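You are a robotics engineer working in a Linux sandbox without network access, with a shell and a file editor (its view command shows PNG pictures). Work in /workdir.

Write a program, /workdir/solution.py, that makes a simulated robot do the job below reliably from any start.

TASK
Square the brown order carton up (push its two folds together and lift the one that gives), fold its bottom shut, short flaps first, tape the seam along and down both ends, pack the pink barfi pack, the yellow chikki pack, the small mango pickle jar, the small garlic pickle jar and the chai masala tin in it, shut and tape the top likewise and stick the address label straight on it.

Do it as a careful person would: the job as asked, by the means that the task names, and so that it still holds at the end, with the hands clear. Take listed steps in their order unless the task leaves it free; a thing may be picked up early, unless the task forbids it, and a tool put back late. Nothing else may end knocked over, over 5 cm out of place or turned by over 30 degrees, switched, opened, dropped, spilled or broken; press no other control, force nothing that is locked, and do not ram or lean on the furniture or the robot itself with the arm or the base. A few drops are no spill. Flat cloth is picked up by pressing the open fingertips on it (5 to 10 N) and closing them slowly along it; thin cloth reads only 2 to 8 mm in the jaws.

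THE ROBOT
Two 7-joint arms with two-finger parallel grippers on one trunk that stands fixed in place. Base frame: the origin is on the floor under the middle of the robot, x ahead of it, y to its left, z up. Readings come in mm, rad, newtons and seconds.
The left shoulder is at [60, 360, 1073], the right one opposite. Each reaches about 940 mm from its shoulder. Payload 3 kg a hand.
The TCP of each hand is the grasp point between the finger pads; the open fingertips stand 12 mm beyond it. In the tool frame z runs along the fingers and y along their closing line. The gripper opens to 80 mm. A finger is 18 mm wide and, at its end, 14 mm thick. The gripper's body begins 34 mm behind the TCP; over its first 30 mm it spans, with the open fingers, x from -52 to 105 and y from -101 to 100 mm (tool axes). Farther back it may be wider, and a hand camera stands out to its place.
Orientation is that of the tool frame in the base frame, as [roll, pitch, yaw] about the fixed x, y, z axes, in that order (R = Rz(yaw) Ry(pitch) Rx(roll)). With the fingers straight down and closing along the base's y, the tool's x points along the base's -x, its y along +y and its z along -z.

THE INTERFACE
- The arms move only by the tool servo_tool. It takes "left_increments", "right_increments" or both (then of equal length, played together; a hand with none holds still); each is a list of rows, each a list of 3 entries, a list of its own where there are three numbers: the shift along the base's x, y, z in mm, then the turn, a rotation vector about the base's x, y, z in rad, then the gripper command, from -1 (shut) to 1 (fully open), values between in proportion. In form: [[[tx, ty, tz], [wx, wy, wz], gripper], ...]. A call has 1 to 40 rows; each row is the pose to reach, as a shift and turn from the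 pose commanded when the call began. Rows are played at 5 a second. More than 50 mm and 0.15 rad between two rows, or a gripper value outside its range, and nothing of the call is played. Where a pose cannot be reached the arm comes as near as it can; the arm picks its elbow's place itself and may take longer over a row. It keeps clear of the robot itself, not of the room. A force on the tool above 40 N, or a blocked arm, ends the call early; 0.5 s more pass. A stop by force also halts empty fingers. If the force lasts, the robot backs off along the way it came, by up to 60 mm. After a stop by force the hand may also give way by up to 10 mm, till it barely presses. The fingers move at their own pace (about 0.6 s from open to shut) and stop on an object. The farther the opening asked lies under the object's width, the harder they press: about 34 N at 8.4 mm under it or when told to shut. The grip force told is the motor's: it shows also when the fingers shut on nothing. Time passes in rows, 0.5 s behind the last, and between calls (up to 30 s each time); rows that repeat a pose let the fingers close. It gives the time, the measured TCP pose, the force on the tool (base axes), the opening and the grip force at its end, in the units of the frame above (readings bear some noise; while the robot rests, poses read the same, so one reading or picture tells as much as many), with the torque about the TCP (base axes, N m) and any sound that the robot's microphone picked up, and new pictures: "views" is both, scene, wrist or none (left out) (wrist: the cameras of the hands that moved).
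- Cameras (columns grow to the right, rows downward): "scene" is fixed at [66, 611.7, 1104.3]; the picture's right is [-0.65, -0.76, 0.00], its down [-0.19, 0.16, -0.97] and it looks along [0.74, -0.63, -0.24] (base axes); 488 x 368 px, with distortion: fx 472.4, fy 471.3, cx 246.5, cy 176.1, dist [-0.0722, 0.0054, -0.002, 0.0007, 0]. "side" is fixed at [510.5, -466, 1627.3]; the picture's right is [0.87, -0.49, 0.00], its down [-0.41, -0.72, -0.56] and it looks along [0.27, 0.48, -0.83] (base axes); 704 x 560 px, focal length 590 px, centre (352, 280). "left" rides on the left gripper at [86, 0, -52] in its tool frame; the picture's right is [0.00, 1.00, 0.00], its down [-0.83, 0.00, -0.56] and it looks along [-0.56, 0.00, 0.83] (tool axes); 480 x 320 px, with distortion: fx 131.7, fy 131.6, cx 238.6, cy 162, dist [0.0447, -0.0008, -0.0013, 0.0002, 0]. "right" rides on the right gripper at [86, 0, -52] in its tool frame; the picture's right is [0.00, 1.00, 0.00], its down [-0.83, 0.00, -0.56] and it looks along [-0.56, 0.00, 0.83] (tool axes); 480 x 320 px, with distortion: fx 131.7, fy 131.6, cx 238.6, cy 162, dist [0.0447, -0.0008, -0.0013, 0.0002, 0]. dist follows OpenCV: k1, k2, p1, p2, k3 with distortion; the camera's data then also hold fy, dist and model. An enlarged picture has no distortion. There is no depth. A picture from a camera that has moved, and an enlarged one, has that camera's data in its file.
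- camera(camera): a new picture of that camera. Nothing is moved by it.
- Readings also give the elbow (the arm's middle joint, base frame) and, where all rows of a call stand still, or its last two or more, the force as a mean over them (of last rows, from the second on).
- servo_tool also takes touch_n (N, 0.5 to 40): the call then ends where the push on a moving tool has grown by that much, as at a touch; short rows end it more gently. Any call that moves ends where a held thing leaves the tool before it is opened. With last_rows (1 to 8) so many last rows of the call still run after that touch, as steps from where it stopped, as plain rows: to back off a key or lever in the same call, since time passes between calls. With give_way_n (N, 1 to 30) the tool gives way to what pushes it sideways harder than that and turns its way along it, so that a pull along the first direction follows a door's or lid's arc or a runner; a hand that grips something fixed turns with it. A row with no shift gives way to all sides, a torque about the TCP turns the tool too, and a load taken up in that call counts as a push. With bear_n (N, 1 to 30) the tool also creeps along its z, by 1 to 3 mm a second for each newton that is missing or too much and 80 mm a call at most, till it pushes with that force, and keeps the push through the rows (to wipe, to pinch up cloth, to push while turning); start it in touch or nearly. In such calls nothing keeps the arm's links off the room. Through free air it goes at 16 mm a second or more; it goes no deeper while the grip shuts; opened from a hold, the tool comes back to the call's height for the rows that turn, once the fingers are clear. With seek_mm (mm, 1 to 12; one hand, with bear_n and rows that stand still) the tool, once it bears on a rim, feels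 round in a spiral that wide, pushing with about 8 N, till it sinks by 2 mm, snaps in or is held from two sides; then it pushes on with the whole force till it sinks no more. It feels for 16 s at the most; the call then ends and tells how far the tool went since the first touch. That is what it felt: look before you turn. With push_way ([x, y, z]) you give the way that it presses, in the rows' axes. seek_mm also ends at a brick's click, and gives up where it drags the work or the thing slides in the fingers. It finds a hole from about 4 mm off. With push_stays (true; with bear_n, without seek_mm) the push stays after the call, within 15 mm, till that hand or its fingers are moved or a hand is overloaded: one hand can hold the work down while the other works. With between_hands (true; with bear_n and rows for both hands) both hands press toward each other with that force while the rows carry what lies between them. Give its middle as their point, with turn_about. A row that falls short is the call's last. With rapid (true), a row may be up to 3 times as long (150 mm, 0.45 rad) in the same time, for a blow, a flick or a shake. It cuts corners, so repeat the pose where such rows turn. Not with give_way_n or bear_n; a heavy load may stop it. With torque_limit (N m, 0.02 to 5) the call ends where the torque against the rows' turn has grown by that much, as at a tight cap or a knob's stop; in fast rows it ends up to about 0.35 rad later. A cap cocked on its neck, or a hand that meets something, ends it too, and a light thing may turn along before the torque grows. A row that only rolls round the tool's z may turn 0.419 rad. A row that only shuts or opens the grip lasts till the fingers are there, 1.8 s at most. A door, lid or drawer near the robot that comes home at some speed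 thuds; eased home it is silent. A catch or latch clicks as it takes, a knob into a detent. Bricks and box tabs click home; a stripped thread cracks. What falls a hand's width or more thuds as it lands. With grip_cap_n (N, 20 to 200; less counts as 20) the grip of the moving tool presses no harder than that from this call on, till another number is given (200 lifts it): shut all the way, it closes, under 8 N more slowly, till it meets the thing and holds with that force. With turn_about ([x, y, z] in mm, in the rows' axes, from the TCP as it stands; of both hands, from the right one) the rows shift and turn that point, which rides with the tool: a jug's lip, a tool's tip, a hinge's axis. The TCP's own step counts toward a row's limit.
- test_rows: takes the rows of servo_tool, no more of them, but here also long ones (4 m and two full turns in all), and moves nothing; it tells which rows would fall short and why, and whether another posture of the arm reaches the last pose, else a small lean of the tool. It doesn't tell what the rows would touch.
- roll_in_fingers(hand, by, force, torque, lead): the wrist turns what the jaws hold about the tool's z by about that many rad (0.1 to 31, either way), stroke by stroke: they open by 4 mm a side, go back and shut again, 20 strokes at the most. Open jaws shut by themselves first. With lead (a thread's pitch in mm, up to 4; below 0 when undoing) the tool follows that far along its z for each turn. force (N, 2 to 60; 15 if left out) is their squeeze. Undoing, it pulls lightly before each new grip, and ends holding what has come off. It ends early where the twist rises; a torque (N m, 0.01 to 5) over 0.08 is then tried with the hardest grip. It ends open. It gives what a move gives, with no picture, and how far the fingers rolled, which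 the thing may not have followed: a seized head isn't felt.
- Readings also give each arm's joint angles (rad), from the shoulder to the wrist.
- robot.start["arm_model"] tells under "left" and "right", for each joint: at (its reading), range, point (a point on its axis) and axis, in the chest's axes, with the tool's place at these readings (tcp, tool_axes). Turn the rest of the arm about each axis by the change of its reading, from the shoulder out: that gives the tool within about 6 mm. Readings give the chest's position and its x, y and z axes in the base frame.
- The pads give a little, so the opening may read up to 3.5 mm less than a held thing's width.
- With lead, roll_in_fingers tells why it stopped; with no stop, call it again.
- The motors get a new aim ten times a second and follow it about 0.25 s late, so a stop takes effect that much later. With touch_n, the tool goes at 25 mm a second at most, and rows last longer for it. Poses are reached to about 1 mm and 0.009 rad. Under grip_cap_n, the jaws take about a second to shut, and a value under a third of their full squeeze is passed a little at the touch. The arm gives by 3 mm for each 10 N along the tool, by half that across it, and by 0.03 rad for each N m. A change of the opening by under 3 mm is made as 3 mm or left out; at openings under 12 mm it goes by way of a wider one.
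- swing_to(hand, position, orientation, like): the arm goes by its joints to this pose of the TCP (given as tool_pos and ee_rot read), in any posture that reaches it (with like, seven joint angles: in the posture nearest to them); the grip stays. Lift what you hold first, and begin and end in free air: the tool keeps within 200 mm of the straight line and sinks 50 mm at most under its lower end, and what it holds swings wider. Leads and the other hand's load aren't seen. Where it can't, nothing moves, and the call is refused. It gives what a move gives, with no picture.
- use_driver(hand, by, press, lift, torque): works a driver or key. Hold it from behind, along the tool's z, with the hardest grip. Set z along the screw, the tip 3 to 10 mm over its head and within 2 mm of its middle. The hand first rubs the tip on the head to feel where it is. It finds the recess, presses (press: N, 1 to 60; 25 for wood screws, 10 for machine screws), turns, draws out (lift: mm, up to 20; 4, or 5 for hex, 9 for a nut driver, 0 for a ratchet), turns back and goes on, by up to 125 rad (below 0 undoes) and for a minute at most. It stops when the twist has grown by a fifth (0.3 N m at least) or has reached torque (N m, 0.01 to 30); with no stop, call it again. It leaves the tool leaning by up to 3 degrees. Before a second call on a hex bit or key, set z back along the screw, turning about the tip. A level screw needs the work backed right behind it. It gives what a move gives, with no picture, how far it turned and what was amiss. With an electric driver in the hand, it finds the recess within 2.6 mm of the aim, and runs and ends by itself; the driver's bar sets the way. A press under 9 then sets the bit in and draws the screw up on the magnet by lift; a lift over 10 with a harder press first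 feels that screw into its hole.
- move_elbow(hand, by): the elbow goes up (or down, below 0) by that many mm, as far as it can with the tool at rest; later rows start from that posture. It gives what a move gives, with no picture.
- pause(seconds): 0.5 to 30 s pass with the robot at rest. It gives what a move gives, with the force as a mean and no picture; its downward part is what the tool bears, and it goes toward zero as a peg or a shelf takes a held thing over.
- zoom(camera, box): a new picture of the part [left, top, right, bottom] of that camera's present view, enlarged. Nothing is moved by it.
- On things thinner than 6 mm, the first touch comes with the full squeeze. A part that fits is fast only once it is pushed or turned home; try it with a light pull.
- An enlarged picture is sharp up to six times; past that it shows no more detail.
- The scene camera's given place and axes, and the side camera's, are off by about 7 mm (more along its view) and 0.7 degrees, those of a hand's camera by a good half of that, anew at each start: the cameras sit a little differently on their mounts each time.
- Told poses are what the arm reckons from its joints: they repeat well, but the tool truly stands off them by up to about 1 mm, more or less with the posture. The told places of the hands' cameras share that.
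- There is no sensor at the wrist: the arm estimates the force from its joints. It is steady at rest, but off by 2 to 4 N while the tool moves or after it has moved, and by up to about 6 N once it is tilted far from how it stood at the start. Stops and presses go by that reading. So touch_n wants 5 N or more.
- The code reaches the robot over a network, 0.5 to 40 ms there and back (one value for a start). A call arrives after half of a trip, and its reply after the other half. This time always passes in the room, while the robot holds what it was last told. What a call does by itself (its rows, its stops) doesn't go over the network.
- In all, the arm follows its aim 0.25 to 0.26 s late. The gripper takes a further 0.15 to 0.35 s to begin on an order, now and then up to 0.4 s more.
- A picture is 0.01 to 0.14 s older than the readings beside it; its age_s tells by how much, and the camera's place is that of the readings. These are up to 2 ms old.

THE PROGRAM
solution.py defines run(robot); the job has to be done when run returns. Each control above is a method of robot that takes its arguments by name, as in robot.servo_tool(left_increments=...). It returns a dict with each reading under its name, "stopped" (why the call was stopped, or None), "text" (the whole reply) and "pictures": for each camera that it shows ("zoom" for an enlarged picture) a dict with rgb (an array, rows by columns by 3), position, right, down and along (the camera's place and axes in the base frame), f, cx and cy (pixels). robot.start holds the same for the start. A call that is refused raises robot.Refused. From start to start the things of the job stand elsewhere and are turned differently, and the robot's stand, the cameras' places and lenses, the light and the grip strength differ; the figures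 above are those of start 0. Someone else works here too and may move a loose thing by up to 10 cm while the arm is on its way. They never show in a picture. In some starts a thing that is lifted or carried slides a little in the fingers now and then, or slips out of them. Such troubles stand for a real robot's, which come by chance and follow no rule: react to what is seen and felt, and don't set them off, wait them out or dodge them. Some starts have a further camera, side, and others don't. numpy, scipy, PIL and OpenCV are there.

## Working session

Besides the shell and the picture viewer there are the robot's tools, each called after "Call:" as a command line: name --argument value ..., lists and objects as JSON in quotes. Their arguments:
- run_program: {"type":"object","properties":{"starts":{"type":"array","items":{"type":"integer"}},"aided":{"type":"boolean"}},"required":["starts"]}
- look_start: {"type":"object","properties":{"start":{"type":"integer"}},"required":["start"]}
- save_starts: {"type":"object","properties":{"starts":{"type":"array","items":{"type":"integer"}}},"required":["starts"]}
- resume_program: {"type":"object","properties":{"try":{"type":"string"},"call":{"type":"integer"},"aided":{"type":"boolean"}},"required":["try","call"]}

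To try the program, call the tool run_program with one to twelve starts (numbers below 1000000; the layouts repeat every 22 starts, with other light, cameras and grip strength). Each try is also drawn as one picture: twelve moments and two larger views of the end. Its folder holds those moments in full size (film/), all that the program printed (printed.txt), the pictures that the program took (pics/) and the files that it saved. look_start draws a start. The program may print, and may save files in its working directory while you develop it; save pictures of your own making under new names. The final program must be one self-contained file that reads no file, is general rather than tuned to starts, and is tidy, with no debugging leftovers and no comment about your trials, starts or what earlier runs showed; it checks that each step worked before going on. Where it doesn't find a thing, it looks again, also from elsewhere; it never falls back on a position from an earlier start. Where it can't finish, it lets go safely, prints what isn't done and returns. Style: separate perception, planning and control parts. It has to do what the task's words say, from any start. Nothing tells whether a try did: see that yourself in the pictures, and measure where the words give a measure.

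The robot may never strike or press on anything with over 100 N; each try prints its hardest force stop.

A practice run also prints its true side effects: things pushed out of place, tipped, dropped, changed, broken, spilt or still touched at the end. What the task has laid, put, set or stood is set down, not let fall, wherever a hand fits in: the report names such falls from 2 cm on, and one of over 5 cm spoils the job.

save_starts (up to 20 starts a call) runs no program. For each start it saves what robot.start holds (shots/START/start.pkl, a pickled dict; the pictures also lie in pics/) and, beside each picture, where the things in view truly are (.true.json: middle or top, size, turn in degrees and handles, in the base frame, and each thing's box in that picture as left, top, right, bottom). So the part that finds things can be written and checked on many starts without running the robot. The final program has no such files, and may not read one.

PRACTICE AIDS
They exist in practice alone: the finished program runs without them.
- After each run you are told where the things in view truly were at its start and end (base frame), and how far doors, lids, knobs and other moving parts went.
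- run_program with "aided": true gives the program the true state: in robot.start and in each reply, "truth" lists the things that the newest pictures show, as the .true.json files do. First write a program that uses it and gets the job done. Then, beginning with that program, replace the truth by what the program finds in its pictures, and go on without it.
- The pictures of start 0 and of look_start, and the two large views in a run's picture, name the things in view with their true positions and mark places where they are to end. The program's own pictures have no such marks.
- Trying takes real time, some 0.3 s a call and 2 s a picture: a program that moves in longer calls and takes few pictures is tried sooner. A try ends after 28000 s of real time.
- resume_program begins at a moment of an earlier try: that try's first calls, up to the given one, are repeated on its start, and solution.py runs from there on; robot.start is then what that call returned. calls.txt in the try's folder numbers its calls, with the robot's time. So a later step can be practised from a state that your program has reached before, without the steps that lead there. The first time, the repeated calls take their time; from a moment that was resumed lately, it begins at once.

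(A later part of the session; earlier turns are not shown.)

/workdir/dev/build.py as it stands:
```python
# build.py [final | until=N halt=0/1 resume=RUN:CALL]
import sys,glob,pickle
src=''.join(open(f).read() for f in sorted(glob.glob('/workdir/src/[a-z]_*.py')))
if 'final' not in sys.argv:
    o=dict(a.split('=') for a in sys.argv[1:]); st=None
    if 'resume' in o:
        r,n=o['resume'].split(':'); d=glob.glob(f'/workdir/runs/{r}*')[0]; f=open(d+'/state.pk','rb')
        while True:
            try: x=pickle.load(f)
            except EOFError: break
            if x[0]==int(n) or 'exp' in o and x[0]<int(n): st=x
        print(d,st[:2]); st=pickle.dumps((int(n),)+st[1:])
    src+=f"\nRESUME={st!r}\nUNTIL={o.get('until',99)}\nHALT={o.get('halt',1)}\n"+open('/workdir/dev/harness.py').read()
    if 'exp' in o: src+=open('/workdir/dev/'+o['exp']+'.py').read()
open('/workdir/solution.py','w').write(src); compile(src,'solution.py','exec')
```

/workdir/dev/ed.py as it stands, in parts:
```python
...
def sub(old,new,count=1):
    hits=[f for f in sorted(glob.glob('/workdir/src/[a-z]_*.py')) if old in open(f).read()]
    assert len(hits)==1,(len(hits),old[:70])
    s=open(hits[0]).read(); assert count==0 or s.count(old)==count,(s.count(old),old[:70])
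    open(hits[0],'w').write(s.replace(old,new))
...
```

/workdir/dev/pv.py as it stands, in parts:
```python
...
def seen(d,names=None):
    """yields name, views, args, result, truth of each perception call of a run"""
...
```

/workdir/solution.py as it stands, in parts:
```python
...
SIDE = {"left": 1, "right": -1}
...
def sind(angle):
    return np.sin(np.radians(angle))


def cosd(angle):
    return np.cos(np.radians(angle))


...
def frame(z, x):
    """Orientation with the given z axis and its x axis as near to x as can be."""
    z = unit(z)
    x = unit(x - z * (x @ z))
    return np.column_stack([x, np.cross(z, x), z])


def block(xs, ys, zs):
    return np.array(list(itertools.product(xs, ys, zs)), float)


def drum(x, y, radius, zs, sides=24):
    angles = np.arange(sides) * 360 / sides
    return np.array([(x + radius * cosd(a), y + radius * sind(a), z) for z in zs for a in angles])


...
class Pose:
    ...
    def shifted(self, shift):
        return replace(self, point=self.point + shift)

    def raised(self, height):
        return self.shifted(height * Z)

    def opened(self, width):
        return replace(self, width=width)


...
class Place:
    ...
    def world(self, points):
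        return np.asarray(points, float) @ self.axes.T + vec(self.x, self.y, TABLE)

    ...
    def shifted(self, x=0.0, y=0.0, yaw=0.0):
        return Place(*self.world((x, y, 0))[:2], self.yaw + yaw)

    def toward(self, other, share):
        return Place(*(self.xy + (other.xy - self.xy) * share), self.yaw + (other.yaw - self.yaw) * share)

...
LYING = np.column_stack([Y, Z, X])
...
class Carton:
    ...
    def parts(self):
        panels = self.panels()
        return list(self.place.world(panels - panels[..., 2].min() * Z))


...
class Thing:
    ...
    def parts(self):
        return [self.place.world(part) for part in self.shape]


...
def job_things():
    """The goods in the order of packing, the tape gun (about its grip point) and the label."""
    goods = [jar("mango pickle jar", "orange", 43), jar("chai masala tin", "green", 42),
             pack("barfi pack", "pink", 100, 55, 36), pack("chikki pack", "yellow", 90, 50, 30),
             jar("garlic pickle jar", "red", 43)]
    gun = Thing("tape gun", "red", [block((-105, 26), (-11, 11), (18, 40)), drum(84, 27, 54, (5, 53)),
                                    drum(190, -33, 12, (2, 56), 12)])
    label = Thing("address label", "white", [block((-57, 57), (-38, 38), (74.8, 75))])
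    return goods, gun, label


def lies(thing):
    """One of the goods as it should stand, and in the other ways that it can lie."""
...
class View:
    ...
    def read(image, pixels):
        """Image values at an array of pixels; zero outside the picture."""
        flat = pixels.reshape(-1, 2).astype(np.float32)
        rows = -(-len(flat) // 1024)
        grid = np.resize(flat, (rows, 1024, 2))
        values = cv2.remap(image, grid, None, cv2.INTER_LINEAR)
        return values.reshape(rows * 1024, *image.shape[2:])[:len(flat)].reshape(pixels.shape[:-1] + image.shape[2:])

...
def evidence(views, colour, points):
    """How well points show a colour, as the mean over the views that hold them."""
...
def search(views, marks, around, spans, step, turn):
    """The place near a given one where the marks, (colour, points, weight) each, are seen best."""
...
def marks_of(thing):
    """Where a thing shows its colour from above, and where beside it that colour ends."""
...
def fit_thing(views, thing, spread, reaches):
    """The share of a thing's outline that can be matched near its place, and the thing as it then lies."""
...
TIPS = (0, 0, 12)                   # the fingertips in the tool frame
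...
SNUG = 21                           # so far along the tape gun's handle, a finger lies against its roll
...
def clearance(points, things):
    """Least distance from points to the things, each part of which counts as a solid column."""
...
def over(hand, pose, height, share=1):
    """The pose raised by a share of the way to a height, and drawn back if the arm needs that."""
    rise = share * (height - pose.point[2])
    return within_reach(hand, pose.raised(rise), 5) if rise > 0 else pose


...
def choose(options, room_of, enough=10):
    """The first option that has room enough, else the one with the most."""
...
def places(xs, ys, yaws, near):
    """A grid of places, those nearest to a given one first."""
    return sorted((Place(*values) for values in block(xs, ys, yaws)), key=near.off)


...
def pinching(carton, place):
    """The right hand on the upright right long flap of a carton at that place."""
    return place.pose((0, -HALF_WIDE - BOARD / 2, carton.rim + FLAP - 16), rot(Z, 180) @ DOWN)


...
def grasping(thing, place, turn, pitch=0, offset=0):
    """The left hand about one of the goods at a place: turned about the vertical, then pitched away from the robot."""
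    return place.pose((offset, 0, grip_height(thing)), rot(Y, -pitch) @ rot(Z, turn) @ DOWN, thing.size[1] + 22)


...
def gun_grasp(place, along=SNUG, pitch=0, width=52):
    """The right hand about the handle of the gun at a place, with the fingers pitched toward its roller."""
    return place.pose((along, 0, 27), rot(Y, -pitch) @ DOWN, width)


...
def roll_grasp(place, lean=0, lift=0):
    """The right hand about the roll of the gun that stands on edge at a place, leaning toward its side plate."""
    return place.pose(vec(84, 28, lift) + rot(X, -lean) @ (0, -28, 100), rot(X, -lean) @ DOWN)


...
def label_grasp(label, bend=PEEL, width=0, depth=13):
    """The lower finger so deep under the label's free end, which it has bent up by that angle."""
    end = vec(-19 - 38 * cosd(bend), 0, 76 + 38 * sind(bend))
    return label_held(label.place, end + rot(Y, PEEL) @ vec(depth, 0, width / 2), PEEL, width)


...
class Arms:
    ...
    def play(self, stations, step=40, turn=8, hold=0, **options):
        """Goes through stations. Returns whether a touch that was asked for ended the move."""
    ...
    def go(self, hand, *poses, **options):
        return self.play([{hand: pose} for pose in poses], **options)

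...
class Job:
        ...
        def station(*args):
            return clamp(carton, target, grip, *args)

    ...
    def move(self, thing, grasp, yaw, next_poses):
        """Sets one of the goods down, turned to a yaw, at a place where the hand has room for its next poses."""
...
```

```bash
cd /workdir/src; sed -n 381,760p f_job.py
```

```text
                self.lay_flat(place)
            else:
                self.turn_over(overturned(self.gun))
            self.locate(self.gun, "right")

    def lay_flat(self, place):
        """The gun is taken by its roll, leant over till it tips by itself, and let down along a finger."""
        arms, free = self.arms, Place(670, -555, 0)
        arms.travel({"right": roll_grasp(place, 0, 60).opened(80)}, LOW)
        self.descend("right", roll_grasp(place))
        if arms.grip("right", 0) < 40:
            raise Trouble("the tape gun isn't in the hand")
        arms.go("right", roll_grasp(place, 0, 8), roll_grasp(free, 0, 8), *(roll_grasp(free, lean, 8) for lean in (20, 40, 55)),
                step=8, turn=3)
        arms.grip("right", 80)
        arms.go("right", arms.aim["right"].shifted(-70 * arms.aim["right"].axes[:, 2]), step=5)
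        self.gun.place = free.shifted(0, 60)

    def turn_over(self, gun):
        arms = self.arms
        self.locate(gun, "right")
        grasp, free = gun_grasp(gun.place, BUTT, 30), Place(645, -520, 90)
        way = somersault(free)
        arms.travel({"right": grasp.raised(70)}, LOW)
        self.descend("right", grasp)
        self.seize(self.gun, "right", grasp)
        arms.lift(["right"], CLEAR, step=20)
        arms.go("right", *way[:-1], step=15, turn=5)
        self.release("right", way[-1].opened(52))
        arms.go("right", arms.aim["right"].raised(70), step=20)
        self.gun.place = free

    def shift_gun(self, target):
        """Moves the gun just over the table; leaning, the hand reaches farther than it does for taping."""
        arms, gun = self.arms, self.gun
        start, *way, end = plan_gun_shift(gun, target, self.obstacles(but=gun))
        arms.travel({"right": start.raised(70)}, LOW)
        self.descend("right", start)
        self.seize(gun, "right", start)
        arms.go("right", *way, step=8, turn=3)
        self.release("right", end)
        arms.go("right", arms.aim["right"].raised(70), step=20)
        gun.place = target
        self.locate(gun, "right")

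    def return_gun(self):
        self.locate_gun()
        if self.gun.place.off(self.gun_home) > 25:
            self.arms.rest("left")
            self.shift_gun(self.gun_home)
        if self.gun.place.off(self.gun_home) > 25:
            raise Trouble("the tape gun isn't in its place")

    def take_gun(self):
        """The fingers slide up to the roll, which keeps the gun from twisting out of them on the far end."""
        arms, gun = self.arms, self.gun
        self.locate_gun()
        self.gun_home = self.gun_home or gun.place
        rest = plan_gun_rest(gun, self.gun_home, self.obstacles(but=gun))
        if plan_gun_rest(gun, gun.place, self.obstacles(but=gun)) is not gun.place:
            self.shift_gun(rest)
        self.approach(gun, "right", gun_grasp(gun.place, 8).raised(70), LOW)
        self.descend("right", gun_grasp(gun.place, 8))
        arms.grip("right", 27)
        arms.go("right", gun_grasp(gun.place, SNUG + 5, width=27), step=3, hold=2)
        self.seize(gun, "right", gun_grasp(rest, SNUG + 5))
        arms.lift(["right"], TABLE + 277, step=20)

    def roll(self, *spots, step=5):
        """Leads the gun's roller through spots: along the seam, over the top, and the gun's angle."""
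        self.arms.go("right", *(taping(self.carton, *spot) for spot in spots), step=step, hold=1)

    def lay(self, *spots, step=8):
        """Rolls the tape on. Returns whether it was heard to run, and hasn't snapped since it was begun."""
        rips = self.arms.heard.count("rip")
        self.roll(*spots, step=step)
        return self.arms.heard.count("rip") > rips and "snap" not in self.arms.heard

    def feel(self, spots, normal, level):
        """Steps the roller through spots till it is pushed back that hard along a normal, or the gun pries
        the fingers apart. Returns the last spot."""
        pushes, width = [], self.arms.width("right")
        for spot in spots:
            self.arms.go("right", taping(self.carton, *spot), step=4, hold=2)
            pushes.append(self.arms.push_at("right", ROLLER, self.carton.place.axes @ normal))
            if pushes[-1] - pushes[0] >= level or self.arms.width("right") > width + 0.5:
                return spot
        if pushes[-1] - pushes[0] < level / 2:
            raise Trouble("the tape gun met nothing")
        return spot

    def tape_far_end(self):
        arms, carton = self.arms, self.carton
        low = tape_ends(carton)[0]
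        arms.go("right", taping(carton, 150, 60, 85).shifted(-150 * carton.place.axes[:, 1]), step=30)
        arms.go("right", taping(carton, 150, 40, 85), taping(carton, 146, low, 70), step=25)
        felt = self.feel([(x, low, 70) for x in (146, *range(141, 112, -3))], X, 5.8)[0]
        # The flatter the gun, the harder a weak grip can press its roller on, and the more the roller sags.
        for x, z, angle in ((felt - 2, low, 70), (felt - 3, low + 3, 66), (felt - 4, low + 6, 62)):
            self.roll((x, z, angle))
            arms.heard = ""
            if self.lay((x, -10, angle), (x + 3, -4, angle), step=5):
                break
            self.roll((146, -4, 70), (146, low, 70), step=10)
        else:
            raise Trouble("the tape didn't take on the far end")
        self.roll((133, 4, 72), (131, 12, 75), (123, 15, 80), (116, 20, 85))

    def tape_seam(self):
        """The left hand makes way for the gun, and holds the carton again before the roller's push can tip it."""
        z = self.feel([(116, z, 85) for z in (17, *np.arange(12.5, -8, -1.5))], Z, 7.5)[1]
        laid = self.lay((35, z, 85))
        self.release_seam()
        laid &= self.lay((0, z - 1.5, 115), (-50, z - 2, 117))
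        pressing = self.carton.place.pose((30, 60, self.carton.top + 4), rot(X, -25) @ CAMERA_LEFT, 80, TIPS)
        self.arms.go("left", pressing.shifted(self.carton.place.axes @ (0, 140, 85)), pressing.raised(35), step=25)
        self.hold_down(pressing)
        return self.lay((-115, z - 2.5, 120)) and laid

    def release_seam(self):
        """The left hand leaves the carton to the side."""
        held, left = self.arms.aim["left"], self.carton.place.axes[:, 1]
        self.arms.go("left", held.raised(25), held.shifted(60 * left + 55 * Z), held.shifted(200 * left + 95 * Z), step=20)
        self.arms.lift(["left"], 0)

    def tape_near_end(self):
        self.roll((-122, 8, 130), (-131, 7, 140), (-137, 0, 155), (-141, -12, 168))
        x = self.feel([(x, -12, 168) for x in (-139, *np.arange(-135, -105, 1.5))], -X, 3.5)[0]
        _, low, cut = tape_ends(self.carton)
        laid = self.lay((x + 2, -12, 168), (x + 2, low, 168), step=5)
        self.cut_tape(x, cut)
        self.roll((-165, cut, 140), (-175, -35, 145), step=10)
        return laid

    def cut_tape(self, x, low):
        """With the roller pressed on the near end, the gun is tipped till its blade meets the tape."""
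        self.roll((x + 2, low, 168), (x + 6, low, 150))
        for (depth, z, angle), short in itertools.product(((8, -54, 131), (11, -51, 129.5), (13, -45, 126.5)), (10, 4, 2, 0)):
            self.roll((x + depth, max(z, low), angle + short))
            if self.arms.heard.endswith("snap"):
                return
        raise Trouble("the tape wasn't cut")

    def pack_next(self):
        arms, (thing, slot) = self.arms, self.packing[0]
        arms.rest(*HANDS)
        if thing not in self.strays or not self.is_inside(thing):
            self.take(thing, slot.lean)
            self.set_in(thing, slot)
        elif slot.takes(self.carton, thing):
            self.take_again(thing, slot)
        self.look()
        arms.rest("right")
        if not self.is_inside(thing):
            raise Trouble(f"the {thing.name} isn't in the carton")
        del self.packing[0]

    def is_inside(self, thing):
        """Looks into the carton for one of the goods, from up to three spots, and notes how it lies there."""
        middle = self.carton.place
        for x, back, height in ((0, 0, 370), (-60, 30, 350), (45, 30, 330)):
            pose = looking(middle.world(x * X), middle.yaw - 90, back, height)
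            self.arms.travel({"left": within_reach("left", pose, -10)}, LOW, hold=2)
            view = self.arms.view("left")
            for lie in lies(thing):
                place = find_packed(view, lie, self.carton)
                if place:
                    thing.shape, thing.place = lie.shape, place
                    return True
        return False

    def take(self, thing, lean):
        """Picks one of the goods up, leaning as its slot asks; where it can't be taken so, it is first moved."""
        if thing in self.strays:
            self.stand_right(thing)
        grasp = self.get_at(thing, (lean, *PITCHES))
        if grasp[2] != lean:
            self.move(thing, grasp, 0, lambda at: [grasping(thing, at, 0 if lean else -180, lean).raised(up) for up in (0, 60)])
            grasp = self.get_at(thing, (lean,))
        self.pick(thing, grasping(thing, *grasp))

    def get_at(self, thing, pitches):
        """Measures one of the goods and returns how to take it; where there is no way, it is first drawn free."""
        for _ in range(3):
            self.locate(thing, "left")
            with contextlib.suppress(Trouble):
                return plan_grasp(thing, self.obstacles(but=thing), pitches)
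            self.pull_free(thing)
        raise Trouble(f"the hand can't get at the {thing.name}")

    def move(self, thing, grasp, yaw, next_poses):
        """Sets one of the goods down, turned to a yaw, at a place where the hand has room for its next poses."""
        others = self.obstacles(but=thing)
        place = plan_stopover(thing, others, yaw, lambda at: [grasping(thing, at, *grasp[1:]), *next_poses(at)])
        if place is not thing.place:
            self.pick(thing, grasping(thing, *grasp))
            self.set_down("left", grasping(thing, place, *grasp[1:]), 60)
            thing.place = place

    def make_out(self, thing):
        """Finds one of the goods that has fallen, however it lies. Returns whether it is the right way up."""
        missed = 0
        for _ in range(5):
            views = self.views_of(thing, "left", missed, fallen=True)
            found, before = find_fallen(views, thing, 180 + 60 * missed), thing.place
            missed += found is None
            if found:
                thing.shape, thing.place = found.shape, replace(found.place, yaw=wrap(found.place.yaw, 180))
                if np.linalg.norm(found.place.xy - before.xy) < 30:
                    return not thing.is_tipped and print_is_up(views[:2], thing)
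        raise Trouble(f"the {thing.name} isn't to be seen")

    def stand_right(self, thing):
        """Gets one of the goods that fell beside the carton free, and the right way up."""
        x, y, _ = self.carton.place.local(thing.place.world(0 * Z))
        thing.place = replace(self.carton.place.shifted(x, max(y, 135)), yaw=thing.place.yaw)
        for _ in range(7):
            upright, others = self.make_out(thing), self.obstacles(but=thing)
            try:
                grasp = plan_grasp(thing, others, PITCHES)
            except Trouble:
                self.pull_free(thing)
                continue
            if upright:
                self.strays.remove(thing)
                return
            self.move(thing, grasp, 45, lambda place: tumbling(thing, place))
            self.tumble(thing)
        raise Trouble(f"the {thing.name} can't be stood up")

    def pull_free(self, thing):
        arms, (start, end) = self.arms, plan_pull(thing, self.obstacles(but=thing))
        arms.travel({"left": start.raised(30)}, LOW)
        arms.go("left", start.raised(-6), step=3, hold=1, touch_n=8)
        arms.bear("left", 12, end)
        arms.go("left", arms.aim["left"].raised(40), step=15)
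        thing.place = Place(*(thing.place.xy + (end.point - start.point)[:2]), thing.place.yaw)

    def tumble(self, thing):
        arms, (start, *way, end) = self.arms, tumbling(thing, thing.place)
        arms.travel({"left": start.raised(60)}, LOW)
        self.descend("left", start)
        self.seize(thing, "left", start)
        arms.go("left", *(pose.opened(0) for pose in way), step=15, turn=6)
        self.release("left", end)
        arms.go("left", arms.aim["left"].raised(60), step=15)

    def pick(self, thing, pose):
        self.approach(thing, "left", pose.raised(60), TABLE + 130)
        self.descend("left", pose)
        self.seize(thing, "left", pose)
        self.arms.go("left", pose.raised(60).opened(0), step=20)

    def take_again(self, thing, slot):
        """One of the goods that fell into its slot is lifted and set down properly."""
        arms, carton = self.arms, self.carton
        x, z = np.clip(carton.place.local(thing.place.world(0 * Z))[0], -17, 17), slot.height(thing)
        way = slot.way_in(carton)
        arms.travel({"left": way[0].opened(80)}, LOW)
        arms.go("left", *way[1:], slot.pose(carton, x, z + 40), step=12)
        self.descend("left", slot.pose(carton, x, z + BOARD))
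        free = plan_stopover(thing, self.obstacles(but=thing), 0, lambda at: [grasping(thing, at, -180)])
        self.seize(thing, "left", grasping(thing, free, -180))
        arms.go("left", slot.pose(carton, x, z + 22), way[-1], step=10)
        self.lower_in(thing, slot)

    def set_in(self, thing, slot):
        """It comes in over the middle of the left wall, where the hand can get at it again if it falls."""
        way = slot.way_in(self.carton)
        self.arms.travel({"left": way[0].shifted((150 - slot.y) * self.carton.place.axes[:, 1])}, LOW, step=30)
        self.arms.go("left", way[0], step=30)
        self.arms.go("left", *way[1:], step=12)
        self.lower_in(thing, slot)

    def lower_in(self, thing, slot):
        arms, carton, z = self.arms, self.carton, slot.height(thing)
        arms.go("left", slot.pose(carton, slot.x, z + 20), step=12)
        self.strays.add(thing)
        self.release("left", slot.pose(carton, slot.x, z, thing.size[1] + 12))
        if slot.x:
            self.push_to_end(thing, slot, z)
        arms.go("left", slot.pose(carton, 0, 100), slot.way_in(carton)[0], step=20)

    def push_to_end(self, thing, slot, z):
        """The shut fingers get behind the thing and push it on; where the hand fills the carton, they open."""
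        arms, carton, way = self.arms, self.carton, np.sign(slot.x)
        arms.go("left", slot.pose(carton, slot.x, z + 24), step=10)
        arms.grip("left", 0)
        slot = replace(slot, lean=6 * (slot.side < 0))      # keeps the forearm off the right flap
        arms.go("left", *(slot.pose(carton, -28 * way, z + up, roll=12 * way) for up in (24, 11)), step=8, hold=1)
        arms.go("left", slot.pose(carton, -17 * way, z + 8), slot.pose(carton, -10 * way, z), slot.pose(carton, slot.x, z),
                step=6, hold=1)
        widest = 2 * (HALF_LONG - thing.size[1] - 2 - abs(slot.x) - 14)
        arms.go("left", *(slot.pose(carton, slot.x, z, width) for width in np.linspace(12, widest, 6)), hold=2)
        arms.go("left", slot.pose(carton, slot.x / 2, z + 5, 30), step=6)

    def stick_label(self):
        arms = self.arms
        if self.label in self.strays and find_label(self.look(), self.label, self.carton):
            return
        target = plan_labelling(self.carton, self.label, self.things(but=self.label))
        if target is not self.carton.place:
            self.drag(target, self.carton.top)
        arms.rest("left")
        self.take_label()
        self.lay_label()
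        self.label_place()

    def take_label(self):
        """The lower finger bends the label's free end up till it lies along the fingers; then it is peeled off."""
        arms, label = self.arms, self.label
        self.locate(label, "right")
        self.approach(label, "right", label_grasp(label, -10, 28, -30), CLEAR)
        arms.go("right", label_grasp(label, -10, 28), step=6, hold=1)
        arms.go("right", *(label_grasp(label, *state) for state in ((0, 28), (10, 24), (20, 18), (29, 12))), step=3, hold=2)
        if arms.grip("right", 0) > 3:
            raise Trouble("the label isn't flat between the fingers")
        self.strays.add(label)
        held, along = arms.aim["right"], label.place.axes[:, 0]
        arms.go("right", held.shifted(10 * Z - 10 * along), held.shifted(65 * Z - 20 * along), step=5)

    def label_place(self):
        place = find_label(self.look(), self.label, self.carton)
        if place is None:
            raise Trouble("the label isn't on the carton")
        return place

    def lay_label(self):
        """The label's free end comes down first, and the rest is laid after it."""
        def at(x, z, pitch, width=None):
            return label_held(self.carton.place, (x, LABEL_ASIDE, self.carton.top + z), pitch, width)

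        self.arms.travel({"right": at(0, 130, 45)}, TABLE + 260, step=20, turn=5)
        self.arms.go("right", at(2, 86, 45), at(0, 75, 45), at(-15, 55, 47), at(-30, 30, 50), at(-34, 20, 60),
                     at(-37, 16, 62), step=5, turn=4, hold=2)
        self.arms.grip("right", 12)
        self.arms.go("right", at(-52, 16, 62), at(-77, 16, 62), step=4)
        self.arms.go("right", at(-87, 100, 62), step=15)

    def smooth_label(self):
        """The fingertips press it on all over, from its middle outward."""
        arms, place = self.arms, self.label_place()
        spots = [place.pose((0, y, self.carton.top), CAMERA_RIGHT, width, TIPS)
                 for width in (0, 26, 52, 80) for y in (9, -9, -27, 27)]
        arms.rest("left")
        arms.travel({"right": spots[0].raised(15)}, TABLE + 200)
        for spot in spots:
            arms.go("right", spot.raised(10), step=7, hold=2)
            arms.go("right", spot.raised(-4), step=4, hold=2, touch_n=25)
            arms.go("right", spot.raised(10), step=7)
        if abs(self.label_place().yaw - self.carton.place.yaw) > 5:
            raise Trouble("the label isn't straight")


def run(robot):
    job = Job(robot)
    steps = job.steps()
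    for index, (name, step) in enumerate(steps):
        if not job.attempt(name, step):
            print("Not done: " + "; ".join(dict.fromkeys(name for name, _ in steps[index:])))
            with contextlib.suppress(Trouble, robot.Refused):
                job.let_go()
            return
```

```bash
cd /workdir; awk '{ if (length($0)>120) print FNR": "$0 }' solution.py; cat dev/ed.py
python3 - <<'E'
import ast,re,collections
s=open('/workdir/solution.py').read(); t=ast.parse(s)
names=collections.Counter(re.findall(r'[A-Za-z_]\w*',s))
for n in ast.walk(t):
    if isinstance(n,(ast.FunctionDef,ast.ClassDef)) and names[n.name]<2: print('unused',n.name)
    if isinstance(n,ast.FunctionDef):
        st={x.id for x in ast.walk(n) if isinstance(x,ast.Name) and isinstance(x.ctx,ast.Store)}|{a.arg for a in n.args.args}
        ld={x.id for x in ast.walk(n) if isinstance(x,ast.Name) and isinstance(x.ctx,ast.Load)}
        u=st-ld-{'_','self'}
        if u: print(n.name,u)
for n in t.body:
    if isinstance(n,ast.Assign):
        for x in ast.walk(n):
            if isinstance(x,ast.Name) and isinstance(x.ctx,ast.Store) and names[x.id]<2: print('const',x.id)
E
```

```text
441:                 seen.append((view, [w[found] for w in weights], edges[found], normals[found], max(0.5, scale * reach / 4)))
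475:         scores = np.array([sum(weight * evidence(views, colour, around.shifted(yaw=yaw).world(points) + shifts[:, None]).mean(axis=1)
487:     return np.unique(np.vstack([block(along, (-1, 1), [1]), block((-1, 1), along, [1])]), axis=0) * (half_x, half_y, height)
494:         handle = [("red", block(np.linspace(-100, -10, 6), [0], [40]), 0.3), ("red", block((-90, -50), (-32, 32), [40]), -0.25)]
498:                              ("orange", drum(84, -27, 46, [51], 12)[7:12], 0.25), ("red", block((74, 94), [-54], [51]), 0.1)]
529:     tread = np.array([(84 + 54 * sind(angle), y, 60 + 54 * cosd(angle)) for angle in (-40, -15, 15, 40) for y in (-14, 14)])
538:     spots = [search(views, marks_of(lie), thing.place, (span, span, 0 if lie.is_round else 84), 12, 12) for lie in lies(thing)]
544:     matched, found = max((fit_thing(views, guess, (15, 15, 15), (16, 8, 4, 2)) for guess in guesses), key=lambda fit: fit[0])
560:     """The place of one of the goods on the carton's floor, or None. Its colour is told from that of the card round it."""
573:     place, score = search([view], marks_of(lifted), carton.place.shifted(yaw=90), (126, 108, 0 if thing.is_round else 84), 9, 12)
653:     guesses = guesses + [replace(guess, skew=skew) for guess in guesses if guess.stance is LYING for skew in (2, 18, 35, 55, 75)]
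847:     return {hand: place.pose(point + side * half * Y, turn @ frame(-side * Y, -X), 40, TIPS) for hand, side in SIDE.items()}
988:     return choose(own + places(np.arange(620, 801, 20), np.arange(180, 461, 20), (yaw,), replace(thing.place, x=760)), room_at, 14)
1066:         return spare if place is near else min(spare - 10, clearance(np.vstack(replace(gun, place=place).parts()), others) - 15)
1078:     return [start, *(gun_grasp(place, *grasp, 0).raised(10 if spare > 10 else 95) for place in way), end.raised(10).opened(0), end]
1183:             count = max(1, *(int(np.ceil(max(np.linalg.norm(pose.point - last[hand].point) / step, turns[hand][1] / turn) - 1e-6))
1205:             missed = short and any(np.linalg.norm(self.pose(hand).point - self.aim[hand].point) > 8 for hand in batch[0])
1238:         self.play([*({hand: over(hand, pose, height, share) for hand, pose in station.items()} for share in (1, 0.5)), station],
1295:                 ("fold the top's short flaps", self.fold_short_flaps), ("fold the top's long flaps", self.fold_long_flaps),
1504:         arms.go("right", *(arms.aim["right"].shifted(-out * left + up * Z) for out, up in ((10, 10), (100, 60))), step=20)
1557:         self.arms.go(hand, *(pose_at(self.carton, side, angle) for angle in range(0, end + 1, 5) if angle > start), step=8)
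1579:         arms.go("right", *(pinching(carton, carton.place.toward(target, share)).raised(1) for share in np.linspace(0, 1, 10)),
1595:             arms.go("right", *(holding.shifted(self.carton.place.axes @ (0, -out, up)) for out, up in ((0, 38), (14, 55), (20, 118))),
1658:         arms.go("right", roll_grasp(place, 0, 8), roll_grasp(free, 0, 8), *(roll_grasp(free, lean, 8) for lean in (20, 40, 55)),
1768:         self.arms.go("left", held.raised(25), held.shifted(60 * left + 55 * Z), held.shifted(200 * left + 95 * Z), step=20)
1783:         for (depth, z, angle), short in itertools.product(((8, -54, 131), (11, -51, 129.5), (13, -45, 126.5)), (10, 4, 2, 0)):
1823:             self.move(thing, grasp, 0, lambda at: [grasping(thing, at, 0 if lean else -180, lean).raised(up) for up in (0, 60)])
1936:         arms.go("left", slot.pose(carton, -17 * way, z + 8), slot.pose(carton, -10 * way, z), slot.pose(carton, slot.x, z),
1960:         arms.go("right", *(label_grasp(label, *state) for state in ((0, 28), (10, 24), (20, 18), (29, 12))), step=3, hold=2)
import glob
def sub(old,new,count=1):
    hits=[f for f in sorted(glob.glob('/workdir/src/[a-z]_*.py')) if old in open(f).read()]
    assert len(hits)==1,(len(hits),old[:70])
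    s=open(hits[0]).read(); assert count==0 or s.count(old)==count,(s.count(old),old[:70])
    open(hits[0],'w').write(s.replace(old,new))
def between(a,b,new):
    """replace from the start of a up to (not including) b"""
    hits=[f for f in sorted(glob.glob('/workdir/src/[a-z]_*.py')) if a in open(f).read()]
    assert len(hits)==1,(len(hits),a[:70])
    s=open(hits[0]).read(); assert s.count(a)==1,a; i=s.index(a); j=s.index(b,i+len(a)) if b else len(s)
    open(hits[0],'w').write(s[:i]+new+s[j:])
```

```bash
cd /workdir/dev; cp -r ../src src_before_wrap; python3 - <<'E'
from ed import *
sub('''                seen.append((view, [w[found] for w in weights], edges[found], normals[found], max(0.5, scale * reach / 4)))
''','''                noise = max(0.5, scale * reach / 4)
                seen.append((view, [w[found] for w in weights], edges[found], normals[found], noise))
''')
sub('''        scores = np.array([sum(weight * evidence(views, colour, around.shifted(yaw=yaw).world(points) + shifts[:, None]).mean(axis=1)
                               for colour, points, weight in marks) for yaw in yaws])
''','''        scores = np.array([sum(weight * evidence(views, colour, turned.world(points) + shifts[:, None]).mean(axis=1)
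                               for colour, points, weight in marks)
                           for turned in (around.shifted(yaw=yaw) for yaw in yaws)])
''')
sub('''    return np.unique(np.vstack([block(along, (-1, 1), [1]), block((-1, 1), along, [1])]), axis=0) * (half_x, half_y, height)
''','''    square = np.unique(np.vstack([block(along, (-1, 1), [1]), block((-1, 1), along, [1])]), axis=0)
    return square * (half_x, half_y, height)
''')
sub('''        handle = [("red", block(np.linspace(-100, -10, 6), [0], [40]), 0.3), ("red", block((-90, -50), (-32, 32), [40]), -0.25)]
''','''        handle = [("red", block(np.linspace(-100, -10, 6), [0], [40]), 0.3),
                  ("red", block((-90, -50), (-32, 32), [40]), -0.25)]
''')
sub('''("orange", drum(84, -27, 46, [51], 12)[7:12], 0.25), ("red", block((74, 94), [-54], [51]), 0.1)]
''','''("orange", drum(84, -27, 46, [51], 12)[7:12], 0.25),
                             ("red", block((74, 94), [-54], [51]), 0.1)]
''')
sub('''    tread = np.array([(84 + 54 * sind(angle), y, 60 + 54 * cosd(angle)) for angle in (-40, -15, 15, 40) for y in (-14, 14)])
''','''    tread = np.array([(84 + 54 * sind(angle), y, 60 + 54 * cosd(angle))
                      for angle in (-40, -15, 15, 40) for y in (-14, 14)])
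''')
sub('''    spots = [search(views, marks_of(lie), thing.place, (span, span, 0 if lie.is_round else 84), 12, 12) for lie in lies(thing)]
''','''    spots = [search(views, marks_of(lie), thing.place, (span, span, 0 if lie.is_round else 84), 12, 12)
             for lie in lies(thing)]
''')
sub('''    matched, found = max((fit_thing(views, guess, (15, 15, 15), (16, 8, 4, 2)) for guess in guesses), key=lambda fit: fit[0])
''','''    fits = [fit_thing(views, guess, (15, 15, 15), (16, 8, 4, 2)) for guess in guesses]
    matched, found = max(fits, key=lambda fit: fit[0])
''')
sub('''"""The place of one of the goods on the carton's floor, or None. Its colour is told from that of the card round it."""''',
    '''"""The place of one of the goods on the carton's floor, or None. Its colour is told from the card's round it."""''')
sub('''    place, score = search([view], marks_of(lifted), carton.place.shifted(yaw=90), (126, 108, 0 if thing.is_round else 84), 9, 12)
''','''    spans = (126, 108, 0 if thing.is_round else 84)
    place, score = search([view], marks_of(lifted), carton.place.shifted(yaw=90), spans, 9, 12)
''')
sub('''    guesses = guesses + [replace(guess, skew=skew) for guess in guesses if guess.stance is LYING for skew in (2, 18, 35, 55, 75)]
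''','''    guesses = guesses + [replace(guess, skew=skew) for guess in guesses if guess.stance is LYING
                         for skew in (2, 18, 35, 55, 75)]
''')
sub('''    return {hand: place.pose(point + side * half * Y, turn @ frame(-side * Y, -X), 40, TIPS) for hand, side in SIDE.items()}
''','''    return {hand: place.pose(point + side * half * Y, turn @ frame(-side * Y, -X), 40, TIPS)
            for hand, side in SIDE.items()}
''')
sub('''    return choose(own + places(np.arange(620, 801, 20), np.arange(180, 461, 20), (yaw,), replace(thing.place, x=760)), room_at, 14)
''','''    grid = places(np.arange(620, 801, 20), np.arange(180, 461, 20), (yaw,), replace(thing.place, x=760))
    return choose(own + grid, room_at, 14)
''')
sub('''        return spare if place is near else min(spare - 10, clearance(np.vstack(replace(gun, place=place).parts()), others) - 15)
''','''        if place is near:
            return spare
        return min(spare - 10, clearance(np.vstack(replace(gun, place=place).parts()), others) - 15)
''')
sub('''    return [start, *(gun_grasp(place, *grasp, 0).raised(10 if spare > 10 else 95) for place in way), end.raised(10).opened(0), end]
''','''    carried = [gun_grasp(place, *grasp, 0).raised(10 if spare > 10 else 95) for place in way]
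    return [start, *carried, end.raised(10).opened(0), end]
''')
sub('''            count = max(1, *(int(np.ceil(max(np.linalg.norm(pose.point - last[hand].point) / step, turns[hand][1] / turn) - 1e-6))
                             for hand, pose in station.items()))
''','''            steps = max(max(np.linalg.norm(pose.point - last[hand].point) / step, turns[hand][1] / turn)
                        for hand, pose in station.items())
            count = max(1, int(np.ceil(steps - 1e-6)))
''')
sub('''            missed = short and any(np.linalg.norm(self.pose(hand).point - self.aim[hand].point) > 8 for hand in batch[0])
''','''            missed = short and any(np.linalg.norm(self.pose(hand).point - self.aim[hand].point) > 8
                                   for hand in batch[0])
''')
sub('''        self.play([*({hand: over(hand, pose, height, share) for hand, pose in station.items()} for share in (1, 0.5)), station],
                  **options)
''','''        above = [{hand: over(hand, pose, height, share) for hand, pose in station.items()} for share in (1, 0.5)]
        self.play([*above, station], **options)
''')
sub('''                ("fold the top's short flaps", self.fold_short_flaps), ("fold the top's long flaps", self.fold_long_flaps),
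''','''                ("fold the top's short flaps", self.fold_short_flaps),
                ("fold the top's long flaps", self.fold_long_flaps),
''')
sub('''        arms.go("right", *(arms.aim["right"].shifted(-out * left + up * Z) for out, up in ((10, 10), (100, 60))), step=20)
''','''        propping = arms.aim["right"]
        arms.go("right", propping.shifted(10 * Z - 10 * left), propping.shifted(60 * Z - 100 * left), step=20)
''')
sub('''        self.arms.go(hand, *(pose_at(self.carton, side, angle) for angle in range(0, end + 1, 5) if angle > start), step=8)
''','''        way = [pose_at(self.carton, side, angle) for angle in range(0, end + 1, 5) if angle > start]
        self.arms.go(hand, *way, step=8)
''')
sub('''        arms.go("right", *(pinching(carton, carton.place.toward(target, share)).raised(1) for share in np.linspace(0, 1, 10)),
                step=10, turn=4.5, hold=2)
''','''        way = [pinching(carton, carton.place.toward(target, share)).raised(1) for share in np.linspace(0, 1, 10)]
        arms.go("right", *way, step=10, turn=4.5, hold=2)
''')
sub('''            arms.go("right", *(holding.shifted(self.carton.place.axes @ (0, -out, up)) for out, up in ((0, 38), (14, 55), (20, 118))),
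                    step=15)
''','''            away = [holding.shifted(self.carton.place.axes @ (0, -out, up)) for out, up in ((0, 38), (14, 55), (20, 118))]
            arms.go("right", *away, step=15)
'''.replace("away = [holding.shifted(self.carton.place.axes @ (0, -out, up)) for out, up in ((0, 38), (14, 55), (20, 118))]","away = [holding.shifted(self.carton.place.axes @ (0, -out, up))\n                    for out, up in ((0, 38), (14, 55), (20, 118))]"))
sub('''        arms.go("right", roll_grasp(place, 0, 8), roll_grasp(free, 0, 8), *(roll_grasp(free, lean, 8) for lean in (20, 40, 55)),
                step=8, turn=3)
''','''        leaning = [roll_grasp(free, lean, 8) for lean in (0, 20, 40, 55)]
        arms.go("right", roll_grasp(place, 0, 8), *leaning, step=8, turn=3)
''')
sub('''        self.arms.go("left", held.raised(25), held.shifted(60 * left + 55 * Z), held.shifted(200 * left + 95 * Z), step=20)
''','''        way = [held.shifted(out * left + up * Z) for out, up in ((0, 25), (60, 55), (200, 95))]
        self.arms.go("left", *way, step=20)
''')
sub('''        for (depth, z, angle), short in itertools.product(((8, -54, 131), (11, -51, 129.5), (13, -45, 126.5)), (10, 4, 2, 0)):
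''','''        cuts = (8, -54, 131), (11, -51, 129.5), (13, -45, 126.5)
        for (depth, z, angle), short in itertools.product(cuts, (10, 4, 2, 0)):
''')
sub('''            self.move(thing, grasp, 0, lambda at: [grasping(thing, at, 0 if lean else -180, lean).raised(up) for up in (0, 60)])
''','''            turn = 0 if lean else -180
            self.move(thing, grasp, 0, lambda at: [grasping(thing, at, turn, lean).raised(up) for up in (0, 60)])
''')
sub('''        arms.go("left", slot.pose(carton, -17 * way, z + 8), slot.pose(carton, -10 * way, z), slot.pose(carton, slot.x, z),
                step=6, hold=1)
''','''        arms.go("left", slot.pose(carton, -17 * way, z + 8), slot.pose(carton, -10 * way, z),
                slot.pose(carton, slot.x, z), step=6, hold=1)
''')
sub('''        arms.go("right", *(label_grasp(label, *state) for state in ((0, 28), (10, 24), (20, 18), (29, 12))), step=3, hold=2)
''','''        bending = [label_grasp(label, bend, width) for bend, width in ((0, 28), (10, 24), (20, 18), (29, 12))]
        arms.go("right", *bending, step=3, hold=2)
''')
sub('"""The goods in the order of packing, the tape gun (about its grip point) and the label."""','"""The goods, the tape gun (about its grip point) and the label."""')
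E
python3 build.py final; cd ..; awk '{ if (length($0)>120) print FNR": "$0 }' solution.py; wc solution.py; grep -n "#" solution.py | grep -v "=====" | cut -c1-170; cp solution.py dev/final_124.py
```

```text
 2033 11684 98232 solution.py
22:TABLE = 740.0                       # height of the table's top
23:BOARD = 3.5                         # thickness of the card
24:HALF_LONG, HALF_WIDE = 120.0, 85.0  # inside of the carton
25:HALF_HIGH = 50.0                    # middle of the walls to the long flaps' hinges
27:FAR, LEFT, NEAR, RIGHT = range(4)   # order of a carton's flaps
142:    skew: float = 90.0              # angle between the walls; about 2 when flat
261:TABLE_TINT = vec(-0.17, 0.21)       # log(R/G), log(B/G) of the table under white light
262:COLOURS = {                         # ranges of hue and of saturation in that plane
281:        self.mount = np.zeros(6)    # shift (mm) and turn (degrees) in the camera's own axes
517:    if score < (0.7 if thing.is_gun and len(views) > 1 else 0.3):       # half a gun looks alike on either side
669:# A station is a dict of poses, by hand, that are to be reached at the same time.
671:TIPS = (0, 0, 12)                   # the fingertips in the tool frame
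672:LENS = (86, 0, -52)                 # the hand's camera
673:SNUG = 21                           # so far along the tape gun's handle, a finger lies against its roll
674:ROLLER = (SNUG - 190, -33, -2)      # the gun's roller when it is held there
675:DOWN = frame(-Z, -X)                # fingers down, camera toward the robot
680:LANE = 29.5                         # how far off the seam a hand fits in the carton, camera and all
681:LABEL_ASIDE = -43                   # the label goes beside the seam
682:BUTT = -88                          # so far along it, the handle's end is held
683:PITCHES = (0, 15, 22, 30, 36)       # of the fingers that take one of the goods
684:PEEL = 38                           # pitch of the fingers that take the label
1034:    side: int                       # 1 left of the seam, -1 right of it
1138:CLEAR = TABLE + 320                 # a hand this high passes over everything
1170:        self.adrift = set()         # hands whose commanded pose is only roughly known
1287:LOW = TABLE + 250                   # goods are carried this high, just over the upright carton's flaps
1298:        self.packing = []           # the goods that are still to be packed, each with its slot
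1299:        self.held = {}              # by hand: the thing that it has taken, and the pose that puts it back
1300:        self.strays = set()         # things that may be in or on the carton already
1302:        self.tape_laid = False      # on the seam in hand, and not yet checked
1513:        # The right hand holds the carton square while the left one goes to its upper wall.
1524:        # The folds spring back, so they are taken past square and kept there a while.
1764:        # The flatter the gun, the harder a weak grip can press its roller on, and the more the roller sags.
1958:        slot = replace(slot, lean=6 * (slot.side < 0))      # keeps the forearm off the right flap
```

```bash
cd /workdir/dev; python3 - <<'E'
from ed import *
sub('''BUTT = -88                          # so far along it, the handle's end is held
''','')
sub('''ROLLER = (SNUG - 190, -33, -2)      # the gun's roller when it is held there
''','''ROLLER = (SNUG - 190, -33, -2)      # the gun's roller when it is held there
BUTT = -88                          # so far along the handle, its end is held
''')
E
python3 build.py final; cp ../solution.py final_124.py; md5sum ../solution.py
```

```text
926c5c4793ee0f60e0c0e5bece4256f5  ../solution.py
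```

Call:
run_program --starts '[20,21,42,43,81,82,83,84,85,88]' --aided false

```text
start 20: the program ran to its end; ended at 1403 s after 642 calls; force stops 0; side effects: none; picture: runs/124_start20/film.png
truly, at the start (base frame, mm): brown order carton middle [698.0, 24.0, 742.0], turned -90.0 degrees; pink barfi pack middle [791.0, 351.0, 758.0], turned 21.0 degrees; brown order carton inside top [653.0, 24.0, 828.0], turned -90.0 degrees; yellow chikki pack middle [848.0, 227.0, 755.0], turned 10.0 degrees; small mango pickle jar middle [591.0, 228.0, 761.0], turned -91.0 degrees; small garlic pickle jar middle [628.0, 372.0, 761.0], turned -64.0 degrees; chai masala tin middle [664.0, 194.0, 761.0], turned -83.0 degrees; address label middle [901.0, -311.0, 815.0], turned -56.0 degrees; brown order carton back bottom flap middle [605.0, -146.0, 752.0], turned to 0.0 degrees (shut 90.0, open 0.0); brown order carton right bottom flap middle [610.0, -181.0, 745.0], turned to -0.0 degrees (shut 90.0, open 0.0); brown order carton back wall middle [699.0, -145.0, 752.0], turned to 178.0 degrees (shut 90.0, open 0.0); brown order carton right wall middle [699.0, -181.0, 745.0], turned to 2.0 degrees (shut 90.0, open 0.0); brown order carton front bottom flap middle [604.0, 24.0, 742.0], turned to 0.0 degrees (shut 90.0, open 0.0); brown order carton left bottom flap middle [608.0, 59.0, 749.0], turned to 0.0 degrees (shut 90.0, open 0.0); brown order carton back top flap middle [793.0, -145.0, 752.0], turned to 0.0 degrees (shut 90.0, open 0.0); brown order carton right top flap middle [789.0, -180.0, 745.0], turned to -0.0 degrees (shut 90.0, open 0.0)
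truly, at the end (base frame, mm): brown order carton middle [621.0, -134.0, 792.0], turned 155.0 degrees; pink barfi pack middle [753.0, -66.0, 765.0], turned -115.0 degrees; brown order carton inside top [658.0, -55.0, 748.0], turned 155.0 degrees; yellow chikki pack middle [669.0, -29.0, 758.0], turned -115.0 degrees; small mango pickle jar middle [636.0, -100.0, 765.0], turned 154.0 degrees; small garlic pickle jar middle [587.0, 10.0, 769.0], turned -178.0 degrees; chai masala tin middle [563.0, -42.0, 768.0], turned -16.0 degrees; address label middle [644.0, -95.0, 845.0], turned -115.0 degrees; brown order carton front top flap middle [640.0, -95.0, 843.0], turned to 90.2 degrees (shut 90.0, open 0.0); brown order carton right top flap middle [586.0, -22.0, 839.0], turned to 89.9 degrees (shut 90.0, open 0.0); brown order carton right wall middle [547.0, -4.0, 792.0], turned to 89.7 degrees (shut 90.0, open 0.0); brown order carton back top flap middle [676.0, -15.0, 843.0], turned to 90.1 degrees (shut 90.0, open 0.0); brown order carton left top flap middle [729.0, -88.0, 839.0], turned to 89.9 degrees (shut 90.0, open 0.0); brown order carton back wall middle [694.0, 24.0, 792.0], turned to 90.3 degrees (shut 90.0, open 0.0)
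truly, parts that move: brown order carton back bottom flap turns from 90 (shut) to 0 (open) degrees: 0 at the start, -0.1 to 90.3 on the way, 90 at the end; brown order carton right bottom flap turns from 90 (shut) to 0 (open) degrees: -0 at the start, -0 to 115.1 on the way, 89.7 at the end; brown order carton back wall turns from 90 (shut) to 0 (open) degrees: 178 at the start, 47.5 to 178 on the way, 90.3 at the end; brown order carton right wall turns from 90 (shut) to 0 (open) degrees: 2 at the start, 2 to 132.5 on the way, 89.7 at the end; brown order carton front bottom flap turns from 90 (shut) to 0 (open) degrees: 0 at the start, -0.2 to 90.3 on the way, 90 at the end; brown order carton left bottom flap turns from 90 (shut) to 0 (open) degrees: 0 at the start, 0 to 116 on the way, 89.7 at the end; brown order carton back top flap turns from 90 (shut) to 0 (open) degrees: 0 at the start, -0.4 to 90.3 on the way, 90.1 at the end; brown order carton right top flap turns from 90 (shut) to 0 (open) degrees: -0 at the start, -1.5 to 114.8 on the way, 89.9 at the end
Trouble in trying to pack the goods: the garlic pickle jar has been moved
Trouble in trying to pack the goods: stopped in row 3 (left hand): the held thing left the tool; the commanded pose is now the measured one

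start 21: the program ran to its end; ended at 1347 s after 612 calls; force stops 0; side effects: none; picture: runs/124_start21/film.png
truly, at the start (base frame, mm): brown order carton middle [725.0, 55.0, 742.0], turned -90.0 degrees; pink barfi pack middle [790.0, 340.0, 758.0], turned 0.0 degrees; brown order carton inside top [680.0, 55.0, 828.0], turned -90.0 degrees; yellow chikki pack middle [855.0, 240.0, 755.0], turned 0.0 degrees; small mango pickle jar middle [640.0, 240.0, 761.0], turned -90.0 degrees; small garlic pickle jar middle [660.0, 335.0, 761.0], turned -90.0 degrees; chai masala tin middle [740.0, 240.0, 761.0], turned -90.0 degrees; address label middle [835.0, -325.0, 815.0], turned -90.0 degrees; brown order carton back bottom flap middle [631.0, -115.0, 752.0], turned to 0.0 degrees (shut 90.0, open 0.0); brown order carton right bottom flap middle [635.0, -150.0, 745.0], turned to -0.0 degrees (shut 90.0, open 0.0); brown order carton back wall middle [725.0, -115.0, 752.0], turned to 178.0 degrees (shut 90.0, open 0.0); brown order carton right wall middle [725.0, -150.0, 745.0], turned to 2.0 degrees (shut 90.0, open 0.0); brown order carton front bottom flap middle [631.0, 55.0, 742.0], turned to 0.0 degrees (shut 90.0, open 0.0); brown order carton left bottom flap middle [635.0, 90.0, 749.0], turned to 0.0 degrees (shut 90.0, open 0.0); brown order carton right top flap middle [815.0, -150.0, 745.0], turned to -0.0 degrees (shut 90.0, open 0.0); brown order carton back top flap middle [819.0, -115.0, 752.0], turned to 0.0 degrees (shut 90.0, open 0.0)
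truly, at the end (base frame, mm): brown order carton middle [623.0, -132.0, 792.0], turned 154.0 degrees; pink barfi pack middle [755.0, -67.0, 765.0], turned -116.0 degrees; brown order carton inside top [660.0, -54.0, 748.0], turned 154.0 degrees; yellow chikki pack middle [675.0, -28.0, 758.0], turned -116.0 degrees; small mango pickle jar middle [641.0, -97.0, 765.0], turned 154.0 degrees; small garlic pickle jar middle [588.0, 11.0, 769.0], turned 156.0 degrees; chai masala tin middle [565.0, -42.0, 768.0], turned -25.0 degrees; address label middle [644.0, -92.0, 845.0], turned -115.0 degrees; brown order carton front top flap middle [642.0, -93.0, 843.0], turned to 90.1 degrees (shut 90.0, open 0.0); brown order carton right top flap middle [589.0, -20.0, 839.0], turned to 89.9 degrees (shut 90.0, open 0.0); red tape gun middle [748.0, -466.0, 769.0], turned 10.0 degrees; brown order carton right wall middle [550.0, -1.0, 792.0], turned to 89.8 degrees (shut 90.0, open 0.0); brown order carton back top flap middle [679.0, -14.0, 843.0], turned to 90.1 degrees (shut 90.0, open 0.0); brown order carton left top flap middle [731.0, -87.0, 839.0], turned to 89.9 degrees (shut 90.0, open 0.0); brown order carton back wall middle [698.0, 25.0, 792.0], turned to 90.2 degrees (shut 90.0, open 0.0)
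truly, parts that move: brown order carton back bottom flap turns from 90 (shut) to 0 (open) degrees: 0 at the start, -0.3 to 90.3 on the way, 90 at the end; brown order carton right bottom flap turns from 90 (shut) to 0 (open) degrees: -0 at the start, -0 to 115.8 on the way, 89.7 at the end; brown order carton back wall turns from 90 (shut) to 0 (open) degrees: 178 at the start, 47.4 to 178 on the way, 90.2 at the end; brown order carton right wall turns from 90 (shut) to 0 (open) degrees: 2 at the start, 2 to 132.6 on the way, 89.8 at the end; brown order carton front bottom flap turns from 90 (shut) to 0 (open) degrees: 0 at the start, 0 to 90.3 on the way, 90 at the end; brown order carton left bottom flap turns from 90 (shut) to 0 (open) degrees: 0 at the start, 0 to 116 on the way, 89.7 at the end; brown order carton right top flap turns from 90 (shut) to 0 (open) degrees: -0 at the start, -0.6 to 114.5 on the way, 89.9 at the end; brown order carton back top flap turns from 90 (shut) to 0 (open) degrees: 0 at the start, 0 to 90.3 on the way, 90.1 at the end
Trouble in trying to pack the goods: stopped in row 6 (left hand): the held thing left the tool; the commanded pose is now the measured one

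start 42: the program ran to its end; ended at 1343 s after 609 calls; force stops 0; side effects: none; picture: runs/124_start42/film.png
truly, at the start (base frame, mm): brown order carton middle [698.0, 24.0, 742.0], turned -90.0 degrees; pink barfi pack middle [791.0, 351.0, 758.0], turned 21.0 degrees; brown order carton inside top [653.0, 24.0, 828.0], turned -90.0 degrees; yellow chikki pack middle [848.0, 227.0, 755.0], turned 10.0 degrees; small mango pickle jar middle [591.0, 228.0, 761.0], turned -91.0 degrees; small garlic pickle jar middle [628.0, 372.0, 761.0], turned -64.0 degrees; chai masala tin middle [664.0, 194.0, 761.0], turned -83.0 degrees; address label middle [901.0, -311.0, 815.0], turned -56.0 degrees; brown order carton back bottom flap middle [605.0, -146.0, 752.0], turned to 0.0 degrees (shut 90.0, open 0.0); brown order carton right bottom flap middle [610.0, -181.0, 745.0], turned to -0.0 degrees (shut 90.0, open 0.0); brown order carton back wall middle [699.0, -145.0, 752.0], turned to 178.0 degrees (shut 90.0, open 0.0); brown order carton right wall middle [699.0, -181.0, 745.0], turned to 2.0 degrees (shut 90.0, open 0.0); brown order carton back top flap middle [793.0, -145.0, 752.0], turned to 0.0 degrees (shut 90.0, open 0.0); brown order carton right top flap middle [789.0, -180.0, 745.0], turned to -0.0 degrees (shut 90.0, open 0.0); brown order carton front bottom flap middle [604.0, 24.0, 742.0], turned to 0.0 degrees (shut 90.0, open 0.0); brown order carton left bottom flap middle [608.0, 59.0, 749.0], turned to 0.0 degrees (shut 90.0, open 0.0)
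truly, at the end (base frame, mm): brown order carton middle [625.0, -136.0, 792.0], turned 155.0 degrees; pink barfi pack middle [755.0, -69.0, 765.0], turned -115.0 degrees; brown order carton inside top [661.0, -57.0, 748.0], turned 155.0 degrees; yellow chikki pack middle [673.0, -31.0, 758.0], turned -115.0 degrees; small mango pickle jar middle [641.0, -101.0, 765.0], turned 153.0 degrees; small garlic pickle jar middle [591.0, 11.0, 769.0], turned -178.0 degrees; chai masala tin middle [567.0, -46.0, 768.0], turned -15.0 degrees; address label middle [644.0, -96.0, 845.0], turned -115.0 degrees; brown order carton front top flap middle [643.0, -97.0, 843.0], turned to 90.1 degrees (shut 90.0, open 0.0); brown order carton right top flap middle [590.0, -24.0, 839.0], turned to 89.9 degrees (shut 90.0, open 0.0); brown order carton right wall middle [551.0, -6.0, 792.0], turned to 89.8 degrees (shut 90.0, open 0.0); brown order carton back top flap middle [679.0, -18.0, 843.0], turned to 90.1 degrees (shut 90.0, open 0.0); brown order carton left top flap middle [732.0, -91.0, 839.0], turned to 89.9 degrees (shut 90.0, open 0.0); brown order carton back wall middle [698.0, 22.0, 792.0], turned to 90.2 degrees (shut 90.0, open 0.0)
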